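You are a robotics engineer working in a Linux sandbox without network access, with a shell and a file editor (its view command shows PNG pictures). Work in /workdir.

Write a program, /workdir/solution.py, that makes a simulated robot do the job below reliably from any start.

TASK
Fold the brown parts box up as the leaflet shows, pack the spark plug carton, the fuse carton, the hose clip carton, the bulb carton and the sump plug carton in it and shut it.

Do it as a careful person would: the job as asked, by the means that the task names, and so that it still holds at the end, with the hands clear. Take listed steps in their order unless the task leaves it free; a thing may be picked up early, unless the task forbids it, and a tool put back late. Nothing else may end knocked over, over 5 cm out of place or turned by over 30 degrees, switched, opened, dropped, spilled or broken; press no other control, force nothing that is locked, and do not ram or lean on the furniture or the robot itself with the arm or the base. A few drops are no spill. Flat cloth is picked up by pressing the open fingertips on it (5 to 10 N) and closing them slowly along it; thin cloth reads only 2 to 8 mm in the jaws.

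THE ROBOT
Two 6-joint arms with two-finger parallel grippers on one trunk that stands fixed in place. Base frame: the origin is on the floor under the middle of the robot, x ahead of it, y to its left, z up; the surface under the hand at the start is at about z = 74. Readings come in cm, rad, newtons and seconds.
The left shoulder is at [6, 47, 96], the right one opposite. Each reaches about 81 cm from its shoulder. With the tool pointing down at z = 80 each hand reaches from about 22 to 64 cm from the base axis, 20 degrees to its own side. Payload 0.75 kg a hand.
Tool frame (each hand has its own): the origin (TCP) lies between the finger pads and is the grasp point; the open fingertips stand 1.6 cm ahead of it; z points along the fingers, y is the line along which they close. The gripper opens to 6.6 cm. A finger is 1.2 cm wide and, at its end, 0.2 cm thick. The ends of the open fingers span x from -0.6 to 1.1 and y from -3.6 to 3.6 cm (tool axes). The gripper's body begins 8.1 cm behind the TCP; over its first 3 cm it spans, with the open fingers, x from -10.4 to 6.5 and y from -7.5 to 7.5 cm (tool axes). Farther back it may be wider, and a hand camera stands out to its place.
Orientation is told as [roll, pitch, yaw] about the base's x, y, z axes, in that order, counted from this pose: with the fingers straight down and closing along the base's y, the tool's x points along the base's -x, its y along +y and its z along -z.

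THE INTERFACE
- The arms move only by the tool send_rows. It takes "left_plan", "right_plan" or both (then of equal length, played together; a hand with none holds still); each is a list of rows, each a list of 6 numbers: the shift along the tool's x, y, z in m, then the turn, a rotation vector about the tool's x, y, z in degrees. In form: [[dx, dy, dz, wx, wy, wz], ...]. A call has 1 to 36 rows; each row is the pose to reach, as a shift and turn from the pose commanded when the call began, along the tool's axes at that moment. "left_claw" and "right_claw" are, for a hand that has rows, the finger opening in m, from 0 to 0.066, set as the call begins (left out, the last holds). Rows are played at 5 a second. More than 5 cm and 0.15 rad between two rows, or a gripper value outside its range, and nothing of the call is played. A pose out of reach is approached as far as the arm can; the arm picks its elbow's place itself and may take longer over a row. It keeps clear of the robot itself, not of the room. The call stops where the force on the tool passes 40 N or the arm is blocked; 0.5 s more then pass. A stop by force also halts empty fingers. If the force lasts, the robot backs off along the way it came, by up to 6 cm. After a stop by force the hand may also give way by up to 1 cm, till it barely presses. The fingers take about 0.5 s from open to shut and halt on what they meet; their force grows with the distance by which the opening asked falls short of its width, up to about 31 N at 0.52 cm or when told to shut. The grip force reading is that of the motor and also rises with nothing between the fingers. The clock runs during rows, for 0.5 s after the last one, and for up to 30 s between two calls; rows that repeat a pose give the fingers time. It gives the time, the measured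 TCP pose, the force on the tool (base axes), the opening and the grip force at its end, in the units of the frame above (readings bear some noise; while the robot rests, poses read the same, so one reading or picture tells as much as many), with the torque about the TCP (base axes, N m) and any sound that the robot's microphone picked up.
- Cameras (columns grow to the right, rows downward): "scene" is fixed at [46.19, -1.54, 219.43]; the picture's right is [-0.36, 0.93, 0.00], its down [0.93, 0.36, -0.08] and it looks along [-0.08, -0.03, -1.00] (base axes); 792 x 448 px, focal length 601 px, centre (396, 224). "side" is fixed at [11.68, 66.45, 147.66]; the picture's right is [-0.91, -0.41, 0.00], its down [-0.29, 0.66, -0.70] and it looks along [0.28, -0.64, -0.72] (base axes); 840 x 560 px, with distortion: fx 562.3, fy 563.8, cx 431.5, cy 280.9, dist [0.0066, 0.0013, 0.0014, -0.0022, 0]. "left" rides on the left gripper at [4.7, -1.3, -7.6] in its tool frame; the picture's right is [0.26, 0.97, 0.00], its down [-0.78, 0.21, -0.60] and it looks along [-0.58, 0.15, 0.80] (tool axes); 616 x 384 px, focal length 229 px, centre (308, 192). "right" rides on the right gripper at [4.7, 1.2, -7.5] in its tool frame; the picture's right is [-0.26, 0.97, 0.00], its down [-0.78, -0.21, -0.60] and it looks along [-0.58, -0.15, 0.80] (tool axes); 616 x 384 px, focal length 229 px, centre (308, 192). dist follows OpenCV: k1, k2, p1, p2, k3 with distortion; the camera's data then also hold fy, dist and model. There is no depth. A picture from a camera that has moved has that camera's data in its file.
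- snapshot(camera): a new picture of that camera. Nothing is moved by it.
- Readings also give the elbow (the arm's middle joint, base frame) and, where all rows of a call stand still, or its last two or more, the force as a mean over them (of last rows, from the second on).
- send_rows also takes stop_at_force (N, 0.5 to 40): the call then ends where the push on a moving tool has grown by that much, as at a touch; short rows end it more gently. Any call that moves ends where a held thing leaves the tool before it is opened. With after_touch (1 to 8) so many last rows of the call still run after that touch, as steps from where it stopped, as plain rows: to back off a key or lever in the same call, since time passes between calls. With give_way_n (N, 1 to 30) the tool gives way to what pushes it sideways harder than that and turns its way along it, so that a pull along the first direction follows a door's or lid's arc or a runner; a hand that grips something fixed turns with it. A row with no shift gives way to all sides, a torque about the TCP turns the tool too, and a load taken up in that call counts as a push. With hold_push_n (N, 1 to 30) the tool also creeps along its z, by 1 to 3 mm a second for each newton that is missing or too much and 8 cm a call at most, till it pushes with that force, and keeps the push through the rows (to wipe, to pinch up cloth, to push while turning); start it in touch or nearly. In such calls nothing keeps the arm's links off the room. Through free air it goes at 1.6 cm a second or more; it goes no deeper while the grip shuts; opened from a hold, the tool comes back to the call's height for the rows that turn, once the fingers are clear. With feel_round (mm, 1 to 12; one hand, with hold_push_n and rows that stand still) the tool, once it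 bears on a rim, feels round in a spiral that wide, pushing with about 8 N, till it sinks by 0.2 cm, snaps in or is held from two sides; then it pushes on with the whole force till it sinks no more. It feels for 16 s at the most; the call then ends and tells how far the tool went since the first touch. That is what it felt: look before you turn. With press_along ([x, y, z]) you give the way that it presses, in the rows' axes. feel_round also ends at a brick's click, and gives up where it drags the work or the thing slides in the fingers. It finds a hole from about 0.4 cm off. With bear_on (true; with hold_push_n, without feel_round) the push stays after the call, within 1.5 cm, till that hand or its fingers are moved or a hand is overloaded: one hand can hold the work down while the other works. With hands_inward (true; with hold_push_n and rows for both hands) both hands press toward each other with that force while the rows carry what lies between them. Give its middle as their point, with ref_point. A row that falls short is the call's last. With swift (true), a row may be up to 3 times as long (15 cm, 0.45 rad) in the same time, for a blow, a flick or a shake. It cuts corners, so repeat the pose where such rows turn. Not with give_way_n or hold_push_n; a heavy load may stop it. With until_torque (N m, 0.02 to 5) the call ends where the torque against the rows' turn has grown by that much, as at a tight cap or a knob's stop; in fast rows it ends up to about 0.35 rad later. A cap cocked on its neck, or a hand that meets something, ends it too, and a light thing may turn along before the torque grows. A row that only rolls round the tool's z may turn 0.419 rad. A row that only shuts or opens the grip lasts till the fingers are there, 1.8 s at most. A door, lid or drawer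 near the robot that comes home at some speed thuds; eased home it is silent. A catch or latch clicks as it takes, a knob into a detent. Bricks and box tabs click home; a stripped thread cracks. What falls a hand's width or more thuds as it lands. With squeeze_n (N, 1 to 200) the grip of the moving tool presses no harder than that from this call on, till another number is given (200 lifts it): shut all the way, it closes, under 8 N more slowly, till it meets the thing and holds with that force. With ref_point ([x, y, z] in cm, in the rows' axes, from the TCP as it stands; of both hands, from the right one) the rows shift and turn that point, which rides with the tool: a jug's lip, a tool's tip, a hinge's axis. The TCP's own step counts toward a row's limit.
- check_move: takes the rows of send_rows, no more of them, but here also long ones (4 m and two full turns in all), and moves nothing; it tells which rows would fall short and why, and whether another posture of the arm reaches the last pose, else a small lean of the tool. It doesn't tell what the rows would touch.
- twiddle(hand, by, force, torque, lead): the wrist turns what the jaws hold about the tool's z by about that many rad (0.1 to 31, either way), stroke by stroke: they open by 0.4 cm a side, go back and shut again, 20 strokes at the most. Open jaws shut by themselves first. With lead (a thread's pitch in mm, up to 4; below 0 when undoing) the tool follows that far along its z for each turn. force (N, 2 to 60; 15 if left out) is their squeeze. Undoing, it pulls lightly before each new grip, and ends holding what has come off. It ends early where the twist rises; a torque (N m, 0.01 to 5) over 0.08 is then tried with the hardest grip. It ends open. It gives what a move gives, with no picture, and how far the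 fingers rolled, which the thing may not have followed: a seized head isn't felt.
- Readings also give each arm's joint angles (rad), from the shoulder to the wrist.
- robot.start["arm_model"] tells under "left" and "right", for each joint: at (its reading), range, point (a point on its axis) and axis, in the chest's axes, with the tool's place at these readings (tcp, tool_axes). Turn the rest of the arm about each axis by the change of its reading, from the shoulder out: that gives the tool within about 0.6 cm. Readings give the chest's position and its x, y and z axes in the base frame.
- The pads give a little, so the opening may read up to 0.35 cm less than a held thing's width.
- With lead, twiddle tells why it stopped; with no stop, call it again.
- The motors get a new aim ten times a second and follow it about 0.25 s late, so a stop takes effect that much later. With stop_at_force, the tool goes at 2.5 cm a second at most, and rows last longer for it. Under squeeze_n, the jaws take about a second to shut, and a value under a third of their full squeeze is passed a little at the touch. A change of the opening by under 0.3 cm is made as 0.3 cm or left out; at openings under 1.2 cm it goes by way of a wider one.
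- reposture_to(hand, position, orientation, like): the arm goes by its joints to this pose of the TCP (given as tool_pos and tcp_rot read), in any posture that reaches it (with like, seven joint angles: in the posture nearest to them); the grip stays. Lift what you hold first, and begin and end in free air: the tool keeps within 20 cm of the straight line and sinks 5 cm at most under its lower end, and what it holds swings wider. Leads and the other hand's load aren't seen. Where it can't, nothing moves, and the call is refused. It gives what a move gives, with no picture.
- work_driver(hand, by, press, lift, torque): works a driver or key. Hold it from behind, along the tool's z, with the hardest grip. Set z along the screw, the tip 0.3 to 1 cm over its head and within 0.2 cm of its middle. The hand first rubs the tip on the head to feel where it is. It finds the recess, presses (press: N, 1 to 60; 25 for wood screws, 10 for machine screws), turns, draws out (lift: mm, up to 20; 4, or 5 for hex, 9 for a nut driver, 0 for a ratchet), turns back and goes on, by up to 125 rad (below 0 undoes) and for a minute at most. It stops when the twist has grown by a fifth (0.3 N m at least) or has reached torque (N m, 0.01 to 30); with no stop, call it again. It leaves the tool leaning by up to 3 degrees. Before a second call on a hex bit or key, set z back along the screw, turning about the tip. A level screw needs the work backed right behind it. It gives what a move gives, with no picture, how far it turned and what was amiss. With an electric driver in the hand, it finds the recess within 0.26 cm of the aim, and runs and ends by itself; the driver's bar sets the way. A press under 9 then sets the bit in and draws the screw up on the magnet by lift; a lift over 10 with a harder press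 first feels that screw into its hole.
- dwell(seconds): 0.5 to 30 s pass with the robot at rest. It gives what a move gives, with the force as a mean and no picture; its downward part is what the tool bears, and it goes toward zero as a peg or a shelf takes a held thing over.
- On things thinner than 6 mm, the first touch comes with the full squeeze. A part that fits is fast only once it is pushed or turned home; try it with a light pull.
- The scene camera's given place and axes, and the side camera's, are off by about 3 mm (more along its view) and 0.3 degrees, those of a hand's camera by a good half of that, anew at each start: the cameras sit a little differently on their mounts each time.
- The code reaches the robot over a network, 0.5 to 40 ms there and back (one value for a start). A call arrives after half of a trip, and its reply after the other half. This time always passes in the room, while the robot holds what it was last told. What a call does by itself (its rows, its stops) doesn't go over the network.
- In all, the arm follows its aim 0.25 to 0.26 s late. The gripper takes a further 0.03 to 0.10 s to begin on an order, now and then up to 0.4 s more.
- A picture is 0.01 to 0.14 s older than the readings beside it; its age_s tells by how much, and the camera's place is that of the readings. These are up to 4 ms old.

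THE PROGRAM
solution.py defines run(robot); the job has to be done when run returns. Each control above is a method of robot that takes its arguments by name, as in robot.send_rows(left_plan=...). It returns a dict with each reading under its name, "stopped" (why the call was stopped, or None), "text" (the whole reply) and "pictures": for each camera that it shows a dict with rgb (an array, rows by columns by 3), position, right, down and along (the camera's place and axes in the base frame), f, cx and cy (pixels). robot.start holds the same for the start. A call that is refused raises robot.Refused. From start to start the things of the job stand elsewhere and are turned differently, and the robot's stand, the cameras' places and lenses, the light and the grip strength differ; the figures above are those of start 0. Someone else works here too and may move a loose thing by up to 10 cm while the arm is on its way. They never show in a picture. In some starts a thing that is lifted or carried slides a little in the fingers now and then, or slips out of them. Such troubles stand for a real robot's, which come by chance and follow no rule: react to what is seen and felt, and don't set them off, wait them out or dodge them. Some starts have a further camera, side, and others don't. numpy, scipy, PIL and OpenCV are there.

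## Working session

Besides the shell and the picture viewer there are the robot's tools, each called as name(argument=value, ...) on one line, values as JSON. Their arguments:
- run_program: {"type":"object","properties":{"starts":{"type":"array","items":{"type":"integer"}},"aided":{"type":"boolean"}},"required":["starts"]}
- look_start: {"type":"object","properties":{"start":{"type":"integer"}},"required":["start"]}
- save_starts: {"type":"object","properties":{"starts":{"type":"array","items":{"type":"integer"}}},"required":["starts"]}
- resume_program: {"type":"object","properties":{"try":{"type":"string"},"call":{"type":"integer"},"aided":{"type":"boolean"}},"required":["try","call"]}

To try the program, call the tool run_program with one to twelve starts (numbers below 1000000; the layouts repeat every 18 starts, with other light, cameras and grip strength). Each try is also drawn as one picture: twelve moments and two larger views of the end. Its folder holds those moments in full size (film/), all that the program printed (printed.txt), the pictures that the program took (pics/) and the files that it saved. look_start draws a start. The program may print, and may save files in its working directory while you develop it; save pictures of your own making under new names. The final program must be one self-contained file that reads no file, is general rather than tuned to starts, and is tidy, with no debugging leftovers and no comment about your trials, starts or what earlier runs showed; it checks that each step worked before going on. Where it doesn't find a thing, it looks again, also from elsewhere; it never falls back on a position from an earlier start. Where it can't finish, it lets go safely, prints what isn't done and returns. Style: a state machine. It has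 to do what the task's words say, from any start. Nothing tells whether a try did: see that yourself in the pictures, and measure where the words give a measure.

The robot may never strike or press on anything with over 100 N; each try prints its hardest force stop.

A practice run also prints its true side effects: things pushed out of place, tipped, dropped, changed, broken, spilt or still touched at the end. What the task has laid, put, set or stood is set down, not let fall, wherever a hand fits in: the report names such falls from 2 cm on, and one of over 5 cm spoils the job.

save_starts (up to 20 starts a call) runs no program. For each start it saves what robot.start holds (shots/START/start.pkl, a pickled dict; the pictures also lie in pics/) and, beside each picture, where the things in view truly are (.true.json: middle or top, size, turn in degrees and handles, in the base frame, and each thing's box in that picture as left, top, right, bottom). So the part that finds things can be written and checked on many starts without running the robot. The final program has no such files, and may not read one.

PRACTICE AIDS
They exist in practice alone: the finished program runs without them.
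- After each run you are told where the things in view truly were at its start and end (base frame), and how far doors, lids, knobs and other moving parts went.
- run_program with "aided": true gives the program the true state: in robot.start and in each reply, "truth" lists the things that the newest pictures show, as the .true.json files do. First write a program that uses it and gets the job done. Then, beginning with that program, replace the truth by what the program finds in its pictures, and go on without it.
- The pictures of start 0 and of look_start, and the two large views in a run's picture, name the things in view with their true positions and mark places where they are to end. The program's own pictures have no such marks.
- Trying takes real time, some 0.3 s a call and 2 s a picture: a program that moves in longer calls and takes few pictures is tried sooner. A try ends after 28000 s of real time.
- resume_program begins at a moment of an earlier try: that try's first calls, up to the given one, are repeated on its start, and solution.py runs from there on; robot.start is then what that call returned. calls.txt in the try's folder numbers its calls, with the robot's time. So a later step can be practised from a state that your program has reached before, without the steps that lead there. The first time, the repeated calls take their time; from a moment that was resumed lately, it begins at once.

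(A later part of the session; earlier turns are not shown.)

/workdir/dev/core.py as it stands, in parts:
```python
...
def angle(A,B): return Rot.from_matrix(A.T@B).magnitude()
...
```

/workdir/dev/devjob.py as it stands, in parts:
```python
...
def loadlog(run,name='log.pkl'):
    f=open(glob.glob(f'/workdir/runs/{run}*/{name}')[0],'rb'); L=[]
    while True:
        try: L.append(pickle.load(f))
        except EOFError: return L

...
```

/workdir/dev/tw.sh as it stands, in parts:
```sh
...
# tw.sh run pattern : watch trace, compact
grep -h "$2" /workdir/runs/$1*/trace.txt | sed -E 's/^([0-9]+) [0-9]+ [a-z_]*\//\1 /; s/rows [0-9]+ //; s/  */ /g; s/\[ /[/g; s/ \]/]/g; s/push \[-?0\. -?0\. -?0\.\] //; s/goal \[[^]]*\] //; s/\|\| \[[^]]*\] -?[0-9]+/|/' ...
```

```bash
cd /workdir/runs/083_start38; cat out.txt | cut -c1-200; grep "||" trace.txt | sed -E 's/ rows [0-9]+//; s/ push [^]]*\]//' | cut -c1-220
```

```text
back_wall @287 t=0
      look@290 box [41.31  4.15] 183.4 err [-0.09 -0.05] 0.4 far front ear=82(89.6)
  set_aside['sump plug'] @290 t=0
    transfer['sump plug'] @290 t=0
      spot@295 moved 0.3 sump plug [ 33.5  -35.96  75.1 ] [5.5 4.  2.2] err [-0.1  -0.06  0.  ] -0 tilt 0
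      set_down['sump plug'] @304 t=541
      spot@315 moved 0.2 sump plug [ 33.9  -43.77  75.1 ] [5.5 4.  2.2] err [0.   0.03 0.  ] -1 tilt 0
  drag_box @315 t=554
      look@320 box [41.31  4.16] 183.4 err [-0.09 -0.04] 0.4 far front ear=82(89.6)
      look@328 box [35.93  2.28] 181.1 err [-0.07 -0.02] 0.1 far front ear=82(89.6)
  hold_down['left', 15.5, 38] @328 t=573
      look@333 box [35.97  2.25] 181.0 err [-0.03 -0.05] 0.0 far front ear=82(89.6)
  start_panel['right', 48, 0.8] @337 t=582
      ground 0.05
      look@355 box [36.    2.25] 181.0 err [-0.   -0.05] 0.0 flap=21(20.6) far front ear=82(89.6)
  hold_down['left', 0, 22] @357 t=606
      look@362 box [35.97  2.2 ] 181.0 err [-0.03 -0.  ] 0.0 near front ear=83(89.6) far front ear=82(89.6)
  raise_back[np.float64(0.0)] @365 t=614
      look@400 box [36.14  2.05] 181.3 err [-0.06 -0.05] 0.3 back=43(42.3) lid=-1(4.9) far front ear=81(89.6)
wings @400 t=647
  hold_down['left', 0.5, 28] @400 t=647
      look@405 box [36.14  2.06] 181.3 err [-0.06 -0.04] 0.3 far front ear=80(89.6)
  turn_wing[-1, 112] @408 t=655
      look@441 box [36.31  1.76] 181.4 err [ 0.01 -0.14] 0.4 lid=-2(8.6) far front ear=80(89.6) far wing=65(63.4)
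  iron_wing[-1, 152] @441 t=678
      look@471 box [35.53  1.44] 174.0 err [0.03 0.04] -0.0 lid=-0(8.6) far front ear=80(89.6) far wing=63(63.4)
  iron_wing[-1, 167] @471 t=704
      look@501 box [35.    1.09] 167.4 err [-0.1  -0.01] 0.4 lid=-1(8.6) near front ear=82(89.6) far front ear=80(89.6) far wing=64(63.4)
  iron_wing[-1, 168] @501 t=728
      look@531 box [35.33  0.76] 165.7 err [-0.07 -0.04] -0.3 lid=-2(8.6) near front ear=82(89.6) far front ear=81(89.6) far wing=63(63.4)
Traceback (most recent call last):
  File "/workdir/dev/devjob.py", line 93, in run
    try: body(g)
         ~~~~^^^
  File "solution.py", line 8, in run
    g.back_wall(); g.wings()
                   ~~~~~~~^^
  File "/workdir/dev/devjob.py", line 85, in f
    try: return getattr(Job,name)(s,*a,**k)
                ~~~~~~~~~~~~~~~~~^^^^^^^^^^
  File "/workdir/dev/sol.py", line 1979, in wings
    self.overbend(wing, partial(self.iron_wing, side), 152, 87, 95)
    ~~~~~~~~~~~~~^^^^^^^^^^^^^^^^^^^^^^^^^^^^^^^^^^^^^^^^^^^^^^^^^^
  File "/workdir/dev/sol.py", line 1903, in overbend
    raise Trouble(f'the {hinge} springs back to {self.box.angle[hinge]:.0f} degrees')
sol.Trouble: the far wing springs back to 63 degrees

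end @531 t=752 real 413 cpu 13
368 615 back_wall/raise_back r goal [-0.25 32.51  6.76] off [ 0.07  0.13 -0.24] F [-1.    0.22  0.6 ] gap 4.58 || [-0.03 -0.  ] -0 ? ? 20.6
371 617 back_wall/raise_back r goal [-0.25 31.41  3.36] off [ 0.06  0.09 -0.28] F [0.72 0.89 1.  ] gap 4.58 || [-0.03 -0.  ] -0 ? ? 20.6
374 620 back_wall/raise_back r goal [-0.25 28.11  6.76] off [ 0.21 -0.38  0.06] F [-1.   -0.08 -3.3 ] gap 4.58 || [-0.03 -0.  ] -0 ? 4.9 22.2
377 622 back_wall/raise_back r goal [-0.25 27.92 11.95] off [ 0.32 -0.36 -0.15] F [ 0.29 -0.31 -2.4 ] gap 1.59 || [-0.03 -0.  ] -0 ? ? 23.8
380 624 back_wall/raise_back r goal [-0.25 27.22 11.25] off [-0.03  0.21 -0.2 ] F [1.84 2.07 1.7 ] gap 1.6 || [-0.03 -0.  ] -0 ? ? 24.7
383 626 back_wall/raise_back r goal [-0.25 27.22 11.25] off [-0.07  0.3  -0.27] F [2.   5.87 0.8 ] gap 0.2 || [-0.13 -0.  ] -0 ? ? 18.6
386 631 back_wall/raise_back r goal [-0.25  5.81 22.73] off [-0.11  0.26  0.44] F [3.68 4.64 2.2 ] gap 0.2 || [-0.13 -0.  ] -0 90.5 ? -20.5
392 643 back_wall/raise_back r goal [-0.25 21.29 18.22] off [-0.14  0.31  0.28] F [1.26 3.18 6.2 ] gap 0.18 || [-0.13  0.1 ] -0 47.8 ? 9.1
395 645 back_wall/raise_back r goal [-0.25 24.69 24.34] off [ 0.13  0.21 -0.18] F [-1.21 -0.58 -2.  ] gap 6.6 || [-0.13  0.1 ] -0 43.3 ? 2.9
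411 657 wings/turn_wing r goal [-15.54  21.82  19.08] off [ 0.05  0.04 -0.03] F [ 4.94  1.69 -0.8 ] gap 6.6 || [-0.16  0.16] -0 41.8 ? ? ? 0.3
414 658 wings/turn_wing r goal [-14.29  20.27  15.04] off [-0.    0.04 -0.37] F [-5.04 -1.79 -0.4 ] gap 6.6 || [-0.16  0.16] -0 41.8 ? ? ? 0.3
417 660 wings/turn_wing r goal [-14.29  20.27  15.04] off [-0.12 -0.06 -0.01] F [-3.83 -1.22 -0.4 ] gap 6.6 || [-0.16  0.16] -0 41.8 ? ? ? 0.3
420 661 wings/turn_wing r goal [-13.32  19.07  11.9 ] off [-0.05 -0.06  0.09] F [0.4  0.19 0.9 ] gap 6.6 || [-0.16  0.16] -0 41.8 ? ? ? 0.3
423 663 wings/turn_wing r goal [-13.32  19.07  11.9 ] off [ 0.07 -0.04 -0.16] F [-0.17  1.4   4.  ] gap 0.49 || [-0.16  0.16] -0 30.2 ? ? ? 30.2
426 668 wings/turn_wing r goal [-8.27 16.52 13.56] off [-0.07 -0.07  0.56] F [-1.22 -0.77  2.4 ] gap 0.21 || [-0.16  0.16] -0 38.1 9.1 2.7 ? 110.8
432 675 wings/turn_wing r goal [-11.16  16.53  13.54] off [-0.27  0.16  0.42] F [1.04 1.98 2.2 ] gap 0.23 || [-0.16  0.16] -0 36.7 ? ? ? 67.1
435 676 wings/turn_wing r goal [-11.16  16.53  13.54] off [-0.41  0.09  0.42] F [-0.79  0.42  0.4 ] gap 4.03 || [-0.16  0.16] -0 38.7 ? ? ? 63.4
438 678 wings/turn_wing r goal [-12.22  18.51  21.22] off [-0.07  0.19  0.03] F [-0.81 -0.48 -0.8 ] gap 4.03 || [-0.16  0.16] -0 38.7 ? ? ? 63.4
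444 681 wings/iron_wing r goal [-15.14  23.9   18.15] off [-0.11  0.12 -0.32] F [-3.52 -0.92 -0.4 ] gap 4.03 || [ 0.01 -0.14] -0 38.7 ? ? ? 63.4
447 683 wings/iron_wing r goal [-15.14  21.45  14.37] off [ 0.18 -0.11 -0.23] F [-0.89  0.62  0.6 ] gap 4.03 || [ 0.01 -0.14] -0 38.7 ? ? ? 63.4
450 684 wings/iron_wing r goal [-15.14  21.45  14.37] off [ 0.11  0.1  -0.17] F [-0.91 -0.28 -1.3 ] gap 4.03 || [ 0.01 -0.14] -0 38.7 ? ? ? 63.4
453 685 wings/iron_wing r goal [-15.14  19.55  11.44] off [-0.03  0.06 -0.11] F [3.64 1.81 0.8 ] gap 4.03 || [ 0.01 -0.04] -0 38.7 ? ? ? 63.4
456 688 wings/iron_wing r goal [-10.34  19.55  11.44] off [-0.45  0.27 -0.03] F [-7.02 -0.73 -1.5 ] gap 4.03 || [ 0.11 -0.04] -0 36.6 ? ? ? 91.1
459 691 wings/iron_wing r goal [-6.54 19.37 11.55] off [-1.39  1.38  0.36] F [-9.99  4.64  2.3 ] gap 2.46 || [0.72 0.34] -6 39.7 ? ? ? 95.2
465 702 wings/iron_wing r goal [-13.44  19.29  11.6 ] off [-0.02  0.2  -0.12] F [ 3.42  0.72 -0.2 ] gap 4.24 || [0.82 0.34] -7 42.9 ? ? ? 63.4
468 704 wings/iron_wing r goal [-13.44  23.65  18.31] off [-0.25  0.35 -0.01] F [-2.01 -0.45 -1.1 ] gap 4.24 || [0.82 0.34] -7 42.9 ? ? ? 63.4
474 706 wings/iron_wing r goal [-15.14  23.14  19.04] off [-0.06 -0.07 -0.26] F [-2.67 -1.39 -0.2 ] gap 4.24 || [-0.07  0.03] 0 42.9 ? ? ? 63.4
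477 707 wings/iron_wing r goal [-15.14  20.69  15.27] off [ 0.23 -0.03 -0.61] F [1.63 1.68 0.6 ] gap 4.24 || [-0.07  0.03] 0 42.9 ? ? ? 63.4
480 708 wings/iron_wing r goal [-15.14  20.69  15.27] off [-0.17  0.05  0.04] F [ 0.15 -0.49 -0.9 ] gap 4.24 || [-0.07  0.03] 0 42.9 ? ? ? 63.4
483 710 wings/iron_wing r goal [-15.14  18.78  12.33] off [-0.11  0.08  0.06] F [1.98 1.22 0.7 ] gap 4.24 || [-0.07  0.03] 0 42.9 ? ? ? 63.4
486 712 wings/iron_wing r goal [-10.34  18.78  12.33] off [-0.55  0.3   0.17] F [-6.98 -2.45 -1.7 ] gap 4.25 || [0.03 0.04] -1 40.8 ? ? ? 90.0
489 715 wings/iron_wing r goal [-6.54 19.07 12.15] off [-1.82  1.17  0.6 ] F [-11.79   3.08   0.8 ] gap 1.36 || [0.49 0.39] -7 42.6 ? ? ? 93.9
495 726 wings/iron_wing r goal [-13.44  18.53  12.5 ] off [-0.06  0.19  0.04] F [1.66 1.38 0.5 ] gap 4.17 || [0.49 0.39] -7 42.1 ? ? ? 63.4
498 728 wings/iron_wing r goal [-13.44  22.88  19.21] off [-0.11  0.21 -0.03] F [-0.54 -0.56 -1.5 ] gap 4.17 || [0.4  0.38] -7 42.2 ? ? ? 63.4
504 730 wings/iron_wing r goal [-15.14  23.27  18.9 ] off [-0.2  -0.03 -0.23] F [-2.71 -0.71 -0.6 ] gap 4.17 || [-0.1  -0.04] -0 42.2 ? ? ? 63.4
507 731 wings/iron_wing r goal [-15.14  20.81  15.13] off [ 0.13  0.04 -0.36] F [1.69 1.61 0.7 ] gap 4.17 || [-0.1  -0.04] -0 42.3 ? ? ? 63.4
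510 732 wings/iron_wing r goal [-15.14  20.81  15.13] off [-0.11  0.   -0.02] F [ 0.5   0.52 -1.5 ] gap 4.17 || [-0.1  -0.04] -0 42.3 ? ? ? 63.4
513 734 wings/iron_wing r goal [-15.14  18.91  12.19] off [-0.1  -0.19 -0.04] F [2.39 1.66 0.6 ] gap 4.17 || [-0.1  -0.04] -0 42.3 ? ? ? 63.4
516 736 wings/iron_wing r goal [-10.34  18.91  12.19] off [-0.91  0.01  0.17] F [-9.27 -2.99 -2.2 ] gap 4.17 || [-0.1  -0.04] -0 41.6 ? ? ? 89.3
519 739 wings/iron_wing r goal [-6.54 19.23 11.98] off [-4.02  1.09  0.88] F [-30.6   -6.13  -5.1 ] gap 1.23 || [-0.09  0.38] -2 43.3 ? ? ? 85.4
525 751 wings/iron_wing r goal [-13.44  18.66  12.36] off [-0.18  0.17 -0.15] F [ 2.79  1.75 -0.1 ] gap 4.25 || [-0.46  0.19] -2 43.0 ? ? ? 63.4
528 752 wings/iron_wing r goal [-13.44  23.01  19.06] off [-0.08  0.12 -0.06] F [-1.94 -1.87 -0.5 ] gap 4.25 || [-0.46  0.19] -2 43.1 ? ? ? 63.4
```

```bash
cd /workdir/dev; cat w.py; cat > t_lid.py <<'E'
from devjob import *
L=loadlog('083')
for l in L:
    if l['n']>395: print(l['n'],l['cam'],l['tag'],{h:round(l['box'].angle[h]) for h in ('back','lid','flap','far wing')},[f for f in l['fresh'] if 'lid' in f or 'back wall' in f])
E
python t_lid.py; python w.py 083 side 456,459 - 800
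```

```text
# w.py run cam n,n,n [x0,y0,x1,y1] [width]
from devjob import *
name='watch.pkl' if glob.glob(f'/workdir/runs/{sys.argv[1]}*/watch.pkl') and not os.environ.get('LOG') else 'log.pkl'
L=[l for l in loadlog(sys.argv[1],name) if l['cam'] in sys.argv[2].split(',')]
ns=[int(x) for x in sys.argv[3].split(',')]; L=[min(L,key=lambda l:abs(l['n']-n)) for n in ns]
W=int(sys.argv[5]) if len(sys.argv)>5 else 640; ims=[]
for l in L:
    im=l['pic']['rgb'][:,:,::-1]
    if len(sys.argv)>4 and sys.argv[4]!='-': x0,y0,x1,y1=map(int,sys.argv[4].split(',')); im=im[y0:y1,x0:x1]
    H=ims[0].shape[0] if ims else W*im.shape[0]//im.shape[1]
    im=cv2.resize(im,(W,H),interpolation=cv2.INTER_CUBIC); im=(255*(im/255.)**.7).astype(np.uint8)
    cv2.putText(im,f"{l['n']} {l['tag'][-20:]}",(4,16),0,.55,(0,255,255),2); ims.append(im)
k=min(len(ims),1920//W)
while len(ims)%k: ims.append(ims[0]*0)
cv2.imwrite('/workdir/dev/v.png',np.vstack([np.hstack(ims[i:i+k]) for i in range(0,len(ims),k)]))
398 left back_wall {'back': 45, 'lid': 8, 'flap': 8, 'far wing': 0} ['brown parts box lid flap']
399 right back_wall {'back': 45, 'lid': 8, 'flap': 8, 'far wing': 0} ['brown parts box lid flap', 'brown parts box back wall']
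400 scene back_wall {'back': 45, 'lid': 8, 'flap': 8, 'far wing': 0} ['brown parts box lid flap', 'brown parts box back wall']
403 left wings/hold_down {'back': 43, 'lid': -1, 'flap': 5, 'far wing': 0} ['brown parts box back wall', 'brown parts box lid flap']
404 right wings/hold_down {'back': 43, 'lid': -1, 'flap': 5, 'far wing': 0} ['brown parts box back wall', 'brown parts box lid flap']
405 scene wings/hold_down {'back': 43, 'lid': -1, 'flap': 5, 'far wing': 0} ['brown parts box back wall', 'brown parts box lid flap']
439 left wings/turn_wing {'back': 43, 'lid': -1, 'flap': 3, 'far wing': 0} ['brown parts box back wall', 'brown parts box left lid wing']
440 right wings/turn_wing {'back': 43, 'lid': -1, 'flap': 3, 'far wing': 0} ['brown parts box back wall', 'brown parts box left lid wing']
441 scene wings/turn_wing {'back': 43, 'lid': -1, 'flap': 3, 'far wing': 0} ['brown parts box back wall', 'brown parts box left lid wing']
469 left wings/iron_wing {'back': 40, 'lid': -2, 'flap': 3, 'far wing': 65} ['brown parts box back wall', 'brown parts box left lid wing']
470 right wings/iron_wing {'back': 40, 'lid': -2, 'flap': 3, 'far wing': 65} ['brown parts box back wall', 'brown parts box left lid wing']
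471 scene wings/iron_wing {'back': 40, 'lid': -2, 'flap': 3, 'far wing': 65} ['brown parts box back wall', 'brown parts box left lid wing']
499 left wings/iron_wing {'back': 43, 'lid': 0, 'flap': 4, 'far wing': 63} ['brown parts box back wall', 'brown parts box left lid wing']
500 right wings/iron_wing {'back': 43, 'lid': 0, 'flap': 4, 'far wing': 63} ['brown parts box back wall', 'brown parts box left lid wing']
501 scene wings/iron_wing {'back': 43, 'lid': 0, 'flap': 4, 'far wing': 63} ['brown parts box back wall', 'brown parts box left lid wing']
529 left wings/iron_wing {'back': 43, 'lid': -1, 'flap': 3, 'far wing': 64} ['brown parts box back wall', 'brown parts box left lid wing']
530 right wings/iron_wing {'back': 43, 'lid': -1, 'flap': 3, 'far wing': 64} ['brown parts box back wall']
531 scene wings/iron_wing {'back': 43, 'lid': -1, 'flap': 3, 'far wing': 64} ['brown parts box back wall']
```

```bash
cd /workdir; ls; ls dev; wc -l src/*; cat dev/stub.py
```

```text
dev
pics
runs
shots
solution.py
src
start0
__pycache__
a.txt
aims.pkl
aims.py
b.txt
build.py
cart.pkl
cartR.pkl
col.py
col2.py
col3.py
col4.py
coll.py
core.py
corners.py
devjob.py
dry.py
dry2.py
dry3.py
e.py
e1.py
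ed.py
foot.py
grip.py
hand.pkl
handR.pkl
job.py
kin.py
lay.py
lib0.py
lib1.py
mk_cart.py
mk_hand.py
mosaic.pkl
mosaic.py
old
ortho.py
ov0.png
ov1.png
overview.py
parts.py
prylib.py
prystat.py
show.py
side0.png
sol.py
src_076
src_078
src_079
stub.py
t2.py
t3.py
t_60.py
t_aim.py
t_b.py
t_cart.py
t_cart2.py
t_cart3.py
t_hand.py
t_hold.py
t_lid.py
t_look.py
t_look2.py
t_look3.py
t_pry.py
t_scene.py
t_scene2.py
t_scene3.py
t_scene4.py
t_shut.py
t_wing.py
tr.sh
tw.sh
v.png
v1.png
vis1.py
w.py
wrap.py
    87 src/a_geometry.py
   476 src/b_vision.py
   290 src/c_motion.py
   284 src/d_workplace.py
   227 src/e_cartons.py
   452 src/f_folding.py
   189 src/g_job.py
  2005 total
import sys; sys.path.insert(0,'/workdir/dev')
from devjob import *
@practice
def run(g):
    g.resume(77,287)
    for m in ('raise_back','crease_flap'): watched(g,m,['back','lid','flap'],['scene','side'])
    for m in ('turn_wing','iron_wing'): watched(g,m,['back','lid','flap','near wing','far wing'],['scene','side'])
    g.back_wall(); g.wings()
```

View /workdir/dev/v.png

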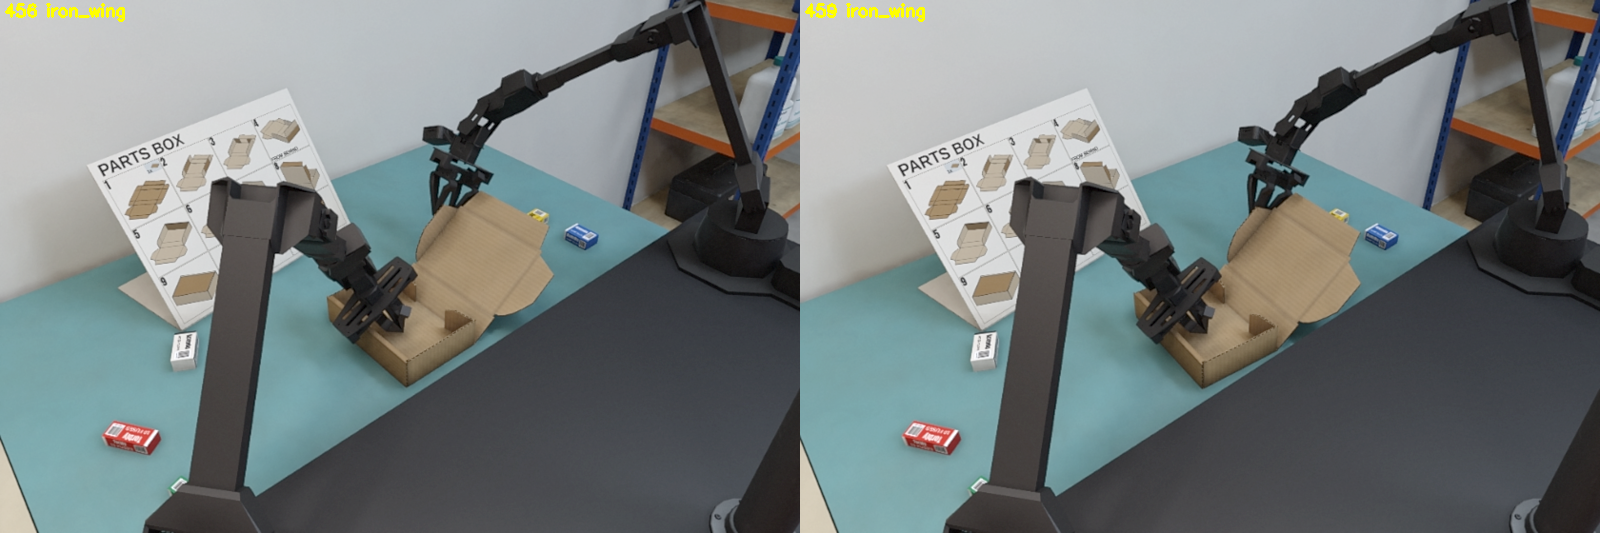

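```bash
cd /workdir; cat src/f_folding.py
```

```text
# ---------------------------------------------------------------- folding

# A flat panel as a fingertip meets it: a point on its hinge, the way out to its edge and how far that is,
# the way along the edge to which the tool may lean, the tool's x, the opening, the tool's outward lean,
# and the push that makes the edge stick.
Edge = namedtuple('Edge', 'root out length flank x gap tilt push')
FRONT_CHAIN, BACK_CHAIN = ('front', 'top', 'inner'), ('back', 'lid', 'flap')
LID_SLOPE = 57  # about where the lid rests once the back wall has been raised
FINGER_HALF_WIDTH = 0.6
FINGER_UNDER = 0.55  # height at which a fingertip slides under a lifted edge


def bearing(degrees):
    """Direction across the box, from the lid's way up and over toward the front."""
    return vec(0, cos(degrees), sin(degrees))


class Folding(CartonHandling):
    """The folds. Card springs back, so each one is bent well past square and held for a while."""

    SET_TIME = 9

    def edge_tip(self, edge, radius, height, tilt=None, aside=0, yaw=0):
        """The pose with the outer fingertip at a distance from the hinge and at a height."""
        tilt = tilt or edge.tilt
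        fingers = -unit(Z + edge.out * sin(tilt) / cos(tilt) + edge.flank * sin(aside) / cos(aside))
        x = edge.x * cos(yaw) + edge.out * sin(yaw) * (edge.x @ edge.flank)
        return self.tool(edge.root + edge.out * radius + Z * height, fingers, x, edge.out, edge.gap)

    def pry(self, arm, edge, lift, push, curl=0.0):
        """Start a flat panel: one corner of a fingertip lifts its cut edge a little by friction,
        then the other corner is twisted in under it and carries it up.

        Gives the edge with its root at the height at which the fingertip met the table.
        """
        holder, length, out = self.other(arm), edge.length, edge.out
        level, dipped, under = (0, 10), (14, 10), (14, -12)

        def tip(radius, height, twist=level):
            aside, yaw = twist
            return self.edge_tip(edge, radius + FINGER_HALF_WIDTH * abs(sin(yaw)),
                                 height - FINGER_HALF_WIDTH * sin(aside), aside=aside, yaw=yaw)

        def on_arc(angle, twist, loose=0.0):
            radius = length * cos(curl * angle / 2)
            return tip(radius * cos(angle) + loose, radius * sin(angle), twist)

        def press(poses, angle, force, upward, **how):
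            force = -(out * cos(angle) + Z * sin(angle)) * force + (Z * cos(angle) - out * sin(angle)) * upward
            self.play(self.plan(arm, poses, force, **how),
                      self.plan(holder, [holder.goal], -force * [0.6, 0.6, 0] - 27 * Z))

        self.reach(arm, tip(length + 0.9, 1.2), 7, edge.gap)
        height = -0.2
        self.go(arm, [tip(length + 0.7, height)], -2 * Z, step=0.5, rest=2)
        ground = height + arm.pose.p[2] - arm.goal.p[2]
        for short, force in ((0.35, 1.5), (0.1, 3), (0, push), (0, push)):
            height += np.clip((arm.force[2] - 7) / 60, -0.12, 0.3)  # on the table, but free to slide
            press([tip(length + short, height)], 0, force, -2, rest=2)
        edge = edge._replace(root=edge.root + Z * ground)
        first = math.degrees(0.8 / length)
        press([on_arc(first, level)], first, push, 1, step=0.16)
        press([on_arc(first, dipped), on_arc(first, under)], first, push, 1, turn=0.05)
        press([on_arc(lift * share, under) for share in (0.35, 0.5)], 0.35 * lift, 0.55 * push, 1, step=0.3)
        press([on_arc(lift * share, under) for share in (0.75, 1)], 0.6 * lift, 0.5 * push, 1, step=0.4, rest=3)
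        press([on_arc(lift, under, 0.3)], 0, 0, 0, rest=1)
        self.go(arm, [self.edge_tip(edge, length + 1.2, length * sin(lift))], step=1)
        return edge

    def start_panel(self, arm, edge, hinges, lift, gap_needed, curl=0.0):
        """Pry until the panel's edge stays clear of the table by a gap, harder each time."""
        def gap():
            R, t = (each[list(PANELS).index(hinges[-1])] for each in self.box.frames())
            return (R @ (edge.root + edge.out * edge.length) + t)[2] - TABLE

        if gap() > gap_needed + 1.2:  # a smaller gap cannot be told from afar
            return edge
        for extra in (0, 1, 2.5):
            felt = self.pry(arm, edge, lift, edge.push + extra, curl)
            self.look({hinge: (0, 45) for hinge in hinges}, arm)
            if gap() > gap_needed:
                return felt
        raise Trouble(f'the {hinges[-1]} does not come up')

    # ---- sides and ears

    def ear_grip(self, side, angle, back=0.0):
        """The grip on a front ear's root that stays the same while its side is raised to an angle."""
        fingers = lean(38, -Y)
        bend = math.degrees(math.atan(cos(angle) * cos(38) / sin(38)))
        up, inward = vec(side * cos(angle), 0, sin(angle)), vec(-side * sin(angle), 0, cos(angle))
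        along, face = -Y * cos(bend) + inward * sin(bend), inward * cos(bend) + Y * sin(bend)
        point = vec(side * 10.17, -7.09, CARD / 2) + 3.7 * up + 1.6 * along - fingers * back
        return self.tool(point, fingers, np.cross(fingers, face), depth=1.2)

    def raise_side(self, side):
        """Lift the front ear, take hold of it and carry the side up by it."""
        arm, ear = self.front, sided('front ear', side)
        edge = Edge(vec(side * 12.6, -7.09, 0), -Y, 5.99, -side * X, X, 4.6, 12, 7.5)
        ground = self.start_panel(arm, edge, [ear], 46, 0.9).root[2]

        def under(y, height):
            return self.tool((side * 13.87, y, ground + height), lean(38, -Y), X, -Y, 4.6)

        self.go(arm, [under(-15, 3), under(-14.2, FINGER_UNDER)], claw=4.6, step=1.5, rest=1, learn=True)
        self.go(arm, [under(-12, FINGER_UNDER - 0.1), under(-10.9, FINGER_UNDER)], step=0.5)
        self.go(arm, [self.ear_grip(side, 0, 1.3)], claw=1.6, step=0.4, rest=1)
        self.go(arm, [self.ear_grip(side, 0)], step=0.4, rest=1)
        self.pinch(arm, ear)
        for start, end, force in ((0, 15, 3), (15, 35, 4.5), (35, 60, 4.5), (60, 85, 3), (85, 108, 1)):
            way = unit(self.box.axes.T @ (self.ear_grip(side, end + 1).p - self.ear_grip(side, end - 1).p))
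            grips = [self.ear_grip(side, angle) for angle in np.linspace(start, end, 5)[1:]]
            self.go(arm, grips, force * way, step=0.5)
        self.dwell(4)
        self.relax(arm)
        self.go(arm, [self.ear_grip(side, 90)], claw=OPEN, rest=1)
        self.box.angle.update({ear: -27, sided('back ear', side): -27})  # both have trailed on the table

    def crease_side(self, side, top):
        """With the open fingers astride a raised side, press it over to an angle with the outer one."""
        arm, x = self.front, self.box.axes.T @ self.ear_grip(side, 90).R[:, 0]

        def outside(angle):
            point = (side * (10.17 + 3.9 * cos(angle) + 0.15 * sin(angle)), -2.5,
                     0.3 + 3.9 * sin(angle) - 0.15 * cos(angle))
            return self.tool(point, lean(38, -Y), x, side * X)

        self.go(arm, [self.tool((side * 13.8, -2.5, 3.4), lean(38, -Y), x, side * X)], claw=OPEN)
        for start, end, force in ((75, 90, 2), (90, 125, 3), (125, top, 10)):
            self.go(arm, [outside(angle) for angle in np.linspace(start, end, 4)[1:]],
                    force * vec(-side * sin(end), 0, cos(end)), step=0.5, rest=1)
        self.dwell(self.SET_TIME)
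        self.go(arm, [outside(top - 10)], NO_PUSH)
        self.go(arm, [outside(angle) for angle in np.arange(top - 20, 65, -10)])
        self.rise(arm, 8)
        self.look({sided('side', side): (0, 120), sided('front ear', side): (-48, 0)}, arm)

    def turn_front_ear(self, side, top):
        """Grip an upright ear from above and swing it in about its hinge."""
        arm, ear = self.front, sided('front ear', side)
        wall = self.box.angle[sided('side', side)]

        def grip(angle):
            along = vec(-side * sin(angle), -cos(angle), 0)
            return self.tool(vec(side * (10.17 + 4 * cos(wall)), -7.09, 3.2) + 4.7 * along, -Z, -side * along)

        first = max(self.box.angle[ear], -14)
        self.reach(arm, grip(first), 6, 6.2 if first < 50 else 3, 0.2)
        self.pinch(arm, ear)
        self.go(arm, [grip(angle) for angle in (*np.arange(first + 10, top, 10), top)], step=0.8, turn=0.11, rest=1)
        self.dwell(self.SET_TIME)
        self.go(arm, [grip(angle) for angle in (*np.arange(top - 10, 90, -10), 88)], step=0.8, turn=0.11, rest=1)
        self.go(arm, [arm.goal], claw=2, rest=2)
        self.rise(arm, 7)
        self.look({ear: (0, 130)}, arm)

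    def sweep_back_ear(self, side, top):
        """Push a back ear round with the closed fingers."""
        arm = self.rear

        def behind(angle, clear=0.0):
            along, inward = vec(-side * sin(angle), cos(angle), 0), vec(-side * cos(angle), -sin(angle), 0)
            point = vec(side * 10.17, 7.09, 2.1) + 4.6 * along - inward * (0.7 + clear)
            return self.tool(point, lean(35, Y - 0.4 * side * X))

        first = self.box.angle[sided('back ear', side)] - 25
        self.reach(arm, behind(first - 5, 1.3), 7, 0, 0.4)
        self.go(arm, [behind(angle) for angle in (*np.arange(first, top, 15), top)],
                vec(-side * cos(top), -sin(top), 0), rest=1)
        self.dwell(self.SET_TIME)
        self.go(arm, [behind(angle) for angle in np.arange(top - 10, 55, -15)], NO_PUSH)
        self.rise(arm, 8)
        self.look({sided('back ear', side): (0, 130)}, arm)

    # ---- the rolled front wall

    @staticmethod
    def on_inner_wall(folds, along, off=0.0, x=5.6):
        """A point on the inner wall, given the angles of front wall, wall top and inner wall."""
        front, top, inner = 180 - np.cumsum(folds)
        return (vec(x, -7.42, CARD / 2) + 5.3 * bearing(front) + 0.68 * bearing(top)
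                + along * bearing(inner) + off * bearing(inner + 90))

    def inner_grip(self, folds, back=0.0):
        return self.tool(self.on_inner_wall(folds, 2.9 + back), lean(90 - sum(folds), -Y), depth=1.2)

    def inner_grips(self, start, end, count=3):
        return [self.inner_grip(folds) for folds in np.linspace(start, end, count + 1)[1:]]

    def raise_front(self):
        """Lift the inner wall's edge, take hold of it, stand the front wall up and crease the inner wall."""
        arm = self.front
        edge = Edge(vec(0, -7.42, 0), -Y, 11.15, X, X, 4.6, 12, 6)
        ground = self.start_panel(arm, edge, ['front', 'inner'], 36, 0.9, curl=0.6).root[2]

        def under(point):
            return self.tool(point, lean(45, -Y), X, -Y, 4.6)

        self.swing(arm, under((5.6, -20.5, 4)), claw=4.6)
        self.go(arm, [under((5.6, -19.5, ground + FINGER_UNDER))], rest=1, learn=True)
        self.go(arm, [under((5.6, -17.6, ground + FINGER_UNDER - 0.1)),
                      under(self.on_inner_wall((14, 5, 5), 3.7, 0.3))], 1.5 * Y, step=0.5)
        taken, upright, bent, over, rest = (32, 7, 6), (87, 6, 5), (55, 8, 35), (27, 10, 83), (42, 6, 47)
        self.go(arm, [self.inner_grip(taken, 1.2)], claw=1.6, step=0.5, rest=1)
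        self.go(arm, [self.inner_grip(taken)], NO_PUSH, step=0.4, rest=1)
        self.pinch(arm, 'inner wall')
        self.go(arm, self.inner_grips(taken, upright, 5), 2 * Y, step=0.7)
        self.dwell(4)
        self.go(arm, self.inner_grips(upright, bent) + self.inner_grips(bent, over), -2 * Z, step=0.4)
        self.dwell(5)
        self.go(arm, self.inner_grips(over, rest), NO_PUSH)
        self.go(arm, [self.inner_grip(rest, 1), self.inner_grip(rest, 5)], claw=4)
        self.box.angle.update(zip(FRONT_CHAIN, rest))

    def astride_front(self, folds, shift=0.0):
        """Pose and opening with one finger on the inner wall and the other low on the front wall."""
        upright = folds if folds[0] >= 86 else (86, 14, 56)
        foot = vec(5.6, -7.42, CARD / 2) + 2.7 * bearing(180 - upright[0]) + 0.15 * bearing(270 - upright[0])
        span = self.on_inner_wall(upright, 3, 0.15) - foot
        tilt, gap = np.clip(math.degrees(math.atan2(span[2], span[1])), 0, 60), np.linalg.norm(span)
        return self.tool(self.on_inner_wall(folds, 3, 0.15) + shift, lean(tilt, -Y), X, Y, gap), gap

    def roll_front(self):
        """Close the fingers astride the front wall, so that the inner wall curls down over the ears."""
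        arm, rest = self.front, (42, 6, 47)
        approach = [self.astride_front(rest, shift)[0] for shift in (vec(0, -7, 6), vec(0, -6, 1), -3 * Y)]
        self.go(arm, approach, claw=self.astride_front(rest)[1], step=2, rest=1)
        self.go(arm, [self.astride_front(folds)[0] for folds in (rest, (58, 8, 49), (72, 11, 52), (86, 14, 56))],
                vec(0, 1.5, -2), step=0.7)
        for folds in ((88, 15, 70), (88, 16, 85), (88, 18, 100), (88, 22, 115), (88, 35, 120)):
            pose, gap = self.astride_front(folds)
            self.go(arm, [pose], -3 * Z * (folds[2] < 110), claw=gap, step=0.5, turn=0.06, rest=1)
            if arm.force[2] > 22:
                raise Trouble('the inner wall jams')

    def clamp_front(self):
        """Squeeze the rolled wall shut; the fingertips follow its foot down, and the tabs ride over the floor."""
        arm = self.front

        def astride(y, z, inward=0.3):
            return self.tool((5.4, y, z), lean(22, X + inward * Y))

        self.box.angle.update(zip(FRONT_CHAIN, (52, 35, 82)))  # as it springs back if it is let go
        self.go(arm, [astride(-6.7, 2.8, 0)], -2 * Z, claw=2.6, rest=1)
        self.go(arm, [astride(-6.35, 2.3)], -3 * Z, claw=3.3, step=0.4, rest=1)
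        self.go(arm, [astride(-6.5, 1.7)], claw=2.2, step=0.3, rest=1)
        for _ in range(12):
            self.go(arm, [astride(-6.9, 1.0)], -2 * Z, claw=0, step=0.3, rest=7)
            if 0.5 < arm.gap < 1.15:
                return self.go(arm, [astride(-7.05, 1.0, 0)], -6 * Z, rest=1)
            self.go(arm, [astride(-6.6, 0.5 + 0.6 * arm.gap)], NO_PUSH, claw=min(arm.gap + 0.6, OPEN), rest=2)
        raise Trouble('the front wall does not close up')

    def latch_front(self):
        """Let the rear hand keep the tabs over their slots, while the front hand presses them home.

        Its fingertips stand askew: one corner pushes the tab, the other bears on the floor behind the slot.
        """
        front, rear = self.front, self.rear

        def at_tab(y, z):
            return self.tool((-5.9, y, z), lean(44, Y + 0.36 * X), vec(1, -0.36, 0.12))

        self.relax(rear)
        self.go(rear, [self.tool((0, 2.5, 1.5), lean(30, Y)), at_tab(0, 1.5), at_tab(-4.8, 1.05)],
                step=1.5, rest=1, learn=True)
        self.go(rear, [at_tab(-6.4, 0.85)], -2 * Y, step=0.3, rest=2)
        self.go(rear, [at_tab(-6.4, 0.5)], vec(0, -5, -2), step=0.3, rest=2)
        self.go(rear, [rear.goal], vec(0, -5, -11), rest=2)
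        self.go(front, [front.goal], NO_PUSH, claw=2.2, rest=2)
        self.draw_back(front, 8)
        self.go(front, [self.on_wall_top(-7.5, 8), self.on_wall_top(-6, 7)], claw=0, step=2, rest=1, learn=True)
        self.press_wall_top(32)
        self.go(rear, [at_tab(-6.4, 1.65)], -4 * Y, step=0.3, rest=2)
        self.dwell(2)
        self.go(rear, [at_tab(-4.8, 1.85)], NO_PUSH, step=0.3)
        self.draw_back(rear, 6)
        self.rise(rear, 8)
        self.dwell(3)
        self.let_go(front, 5)

    def on_wall_top(self, y, z, x=4.5):
        return self.tool((x, y, z), lean(52, -Y))

    def press_wall_top(self, force, x=4.5):
        """Bear on the front wall's top with the fingers' flank, harder step by step, until the arm feels a force."""
        arm = self.front
        if not arm.push.any():
            self.go(arm, [self.on_wall_top(-6, 5.5, x)], -5 * Z, step=0.3, rest=1)
        for _ in range(4):
            missing = force - np.linalg.norm(arm.force)
            if missing < 1.5:
                return
            self.go(arm, [self.on_wall_top(-6, 5.35, x)], (arm.push[2] - 0.75 * missing) * Z, rest=3)

    # ---- back wall, wings and flap

    @staticmethod
    def on_lid(back, lid, along=13.8):
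        """A point on the lid's middle line, given the angles of back wall and lid."""
        return vec(0, 7.42, CARD / 2) + 5.27 * bearing(back) + along * bearing(back + lid)

    def flap_grip(self, folds, back=0.0, slant=0):
        """The grip on the flap, given the angles of back wall, lid and flap; it may slant toward the robot."""
        out = bearing(sum(folds))
        fingers = -out * cos(slant) - X * sin(slant)
        return self.tool(self.on_lid(*folds[:2]) + 2.6 * out - back * fingers, fingers, depth=1.2)

    def flap_grips(self, start, end, slant=0):
        return [self.flap_grip(folds, slant=slant) for folds in np.linspace(start, end, 11)[1:]]

    def raise_back(self, ground):
        """Get a finger under the pried flap, take hold of it and carry the back wall up by it."""
        arm = self.rear

        def under(point):
            return self.tool(point, lean(45, Y), X, Y, 4.6)

        self.swing(arm, under((0, 33, 4)), claw=4.6)
        self.go(arm, [under((0, 31.9, ground + FINGER_UNDER))], rest=1, learn=True)
        self.go(arm, [under((0, 29.7, ground + FINGER_UNDER - 0.1)), under((0, 29, 2)), under((0, 28.6, 4))],
                -1.5 * Y, step=0.5)
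        taken, upright, rest = (24, 3, 18), (90, 10, -22), (45, 8, 8)
        self.go(arm, [self.flap_grip(taken, 1)], claw=1.6, step=0.7, rest=1)
        self.go(arm, [self.flap_grip(taken)], NO_PUSH, step=0.4, rest=1)
        self.pinch(arm, 'flap')
        self.go(arm, self.flap_grips(taken, upright), Z, step=1.5, rest=1)
        self.dwell(self.SET_TIME)
        self.go(arm, self.flap_grips(upright, rest), NO_PUSH, step=2)
        self.go(arm, [self.flap_grip(rest, 0.5), self.flap_grip(rest, 7)], claw=OPEN, step=1.5, rest=1)
        self.box.angle.update(zip(BACK_CHAIN, rest))

    def at_wing(self, side, angle, outward, inward, slant):
        """The pose with the fingers coming down along a wing's hinge, in the wing's plane at an angle.

        Their tips lie so far outward of the hinge, and so far off the lid toward its inner side.
        """
        up, inside = bearing(LID_SLOPE), bearing(LID_SLOPE + 90)
        out = side * X * cos(angle) + inside * sin(angle)
        root = self.on_lid(self.box.angle['back'], self.box.angle['lid'], 10) + side * 9.69 * X
        return self.tool(root + side * outward * X + inward * inside, -up * cos(slant) - out * sin(slant), side * out)

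    def come_in(self, arm, pose, claw):
        """Come to a pose along the fingers, and settle just before it."""
        self.swing(arm, Pose(pose.p - 8 * pose.R[:, 2], pose.R), claw=claw)
        self.go(arm, [Pose(pose.p - 3.5 * pose.R[:, 2], pose.R)], step=2, rest=1, learn=True)
        self.settle(arm, 0.25)
        self.go(arm, [pose], rest=1)

    def turn_wing(self, side, top):
        """Grip a wing and swing it in about its hinge."""
        arm, wing = self.rear, sided('wing', side)
        first = self.box.angle[wing]

        def grip(angle):  # a flat wing is taken askew, which keeps the wrist bent
            return self.at_wing(side, max(angle, 36), 3 * cos(angle), 3 * sin(angle), 20)

        self.come_in(arm, grip(first), OPEN)
        self.pinch(arm, wing)
        self.go(arm, [grip(angle) for angle in np.linspace(first, top, 12)[1:]], turn=0.11, rest=1)
        self.dwell(4)
        self.go(arm, [grip(angle) for angle in np.linspace(top, 0.6 * top, 6)[1:]], turn=0.11)
        self.go(arm, [arm.goal], claw=4, rest=1)
        self.draw_back(arm, 8, rest=1)
        self.look({wing: (0, 120)}, arm)

    def iron_wing(self, side, top):
        """Slide the fingers in over a turned wing, one of them behind the lid, and so bend it over to an angle."""
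        arm, narrow = self.rear, 4.5 * sin(top) + CARD

        def astride(outward, gap, clear):
            return self.at_wing(side, 0, outward, gap / 2 - CARD / 2 - clear, 0)

        self.come_in(arm, astride(5.2, 4.2, 1.1), 4.2)
        self.go(arm, [astride(0.4, 4.2, 1.1)], -side * X, step=0.7, rest=1)
        self.go(arm, [astride(-0.1, narrow, 0.2), astride(-3.4, narrow, 0)], -3 * side * X, claw=narrow,
                step=0.4, rest=1)
        self.dwell(self.SET_TIME)
        self.go(arm, [astride(3.5, 4.2, 0.8)], NO_PUSH, claw=4.2)
        self.draw_back(arm, 8, rest=1)
        self.look({sided('wing', side): (0, 125)}, arm)

    def crease_flap(self, top):
        """Grip the flap and bend it over to an angle; the lid is let down a little, so that the hand can follow."""
        arm, first = self.rear, [self.box.angle[hinge] for hinge in BACK_CHAIN]
        over, rest = (34, 2, top), (*first[:2], 0.6 * top)
        self.come_in(arm, self.flap_grip(first, slant=25), 5.5)
        self.pinch(arm, 'flap')
        self.go(arm, self.flap_grips(first, over, 25), bearing(40), turn=0.11, rest=1)
        self.dwell(self.SET_TIME)
        self.go(arm, self.flap_grips(over, rest, 25), NO_PUSH, turn=0.11)
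        self.go(arm, [arm.goal], claw=4, rest=1)
        self.draw_back(arm, 6)
        self.stand_by(arm)
        self.look({'flap': (0, 125), 'back': (15, 75)}, arm)

    # ---- the lid

    def behind_lid(self, back, lid=0.0, along=10.5, off=0.0):
        """The pose with the closed fingertips on the lid's outer face, at these two folds."""
        point = self.on_lid(back, lid, along) + (0.15 + off) * bearing(back + lid - 90)
        return self.tool(point, lean(np.interp(back + lid, (10, 40, 120, 180), (35, 45, 45, 25)), Y))

    def on_flap(self, lid, flap, along=3.1):
        """The pose with the closed fingertips on the flap's outer face, at these two folds."""
        point = (vec(0, 7.42, 5.42) + 13.8 * bearing(90 + lid)
                 + along * bearing(90 + lid + flap) + 0.3 * bearing(lid + flap))
        return self.tool(point, lean(58, -Y))

    def sweep_lid(self):
        """Bring the lid halfway over, while the front hand steadies the box."""
        front, rear, behind = self.front, self.rear, self.behind_lid
        self.swing(front, self.on_wall_top(-11, 11, 0), claw=0)
        self.go(front, [self.on_wall_top(-6, 7, 0)], step=2, rest=1, learn=True)
        self.settle(front, 0.4)
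        self.press_wall_top(16, 0)
        self.reach(rear, behind(17, 0, 17), 8, 0, 0.4)
        self.go(rear, [behind(back) for back in (25, 40, 55, 70, 80, 88)], -Y, step=1.5)
        self.go(rear, [behind(90, lid) for lid in (10, 20, 30, 40, 50)], -2 * Z)
        self.box.angle.update(back=90, lid=50)
        self.relax(front)
        self.draw_back(front, 6)

    def tuck_flap(self):
        """Bend the flap in past the front wall as the lid comes down; farther if it lands on the wall."""
        front, rear, behind, on_flap = self.front, self.rear, self.behind_lid, self.on_flap
        for bend in (110, 116, 122):
            self.swing(front, on_flap(50, 20, 7.5))
            self.go(front, [on_flap(50, 30)], step=2, rest=1, learn=True)
            self.settle(front, 0.3)
            self.go(front, [on_flap(50, 60), on_flap(50, 84), on_flap(50, bend - 1)], Y, step=0.6)
            self.play(self.plan(rear, [behind(90, lid) for lid in (58, 66, 74)], -2.5 * Z, step=0.5, rest=1),
                      self.plan(front, [on_flap(58, bend), on_flap(66, bend), on_flap(74, bend, 2.5)], step=0.5))
            self.go(rear, [behind(90, 80)], step=0.4, rest=1)
            inside = rear.pose.p[2] < rear.goal.p[2] + 0.6
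            self.relax(front)
            self.draw_back(front, 3.5 if inside else 6)
            if inside:
                return
            self.go(rear, [behind(90, lid) for lid in (70, 60, 50)], -Z, step=0.7, rest=1)
        raise Trouble('the flap does not go in')

    def press_lid(self):
        """Press the lid home and hold it until its crease has set."""
        arm = self.rear
        self.go(arm, [self.behind_lid(90, 90)], step=0.4, rest=1)
        self.go(arm, [arm.goal], vec(0, -1, -7), rest=3)
        self.dwell(self.SET_TIME)
        self.relax(arm)
        self.go(arm, [self.behind_lid(90, 90, off=12)], rest=2)
        self.box.angle.update(back=90, lid=90, flap=90)
```

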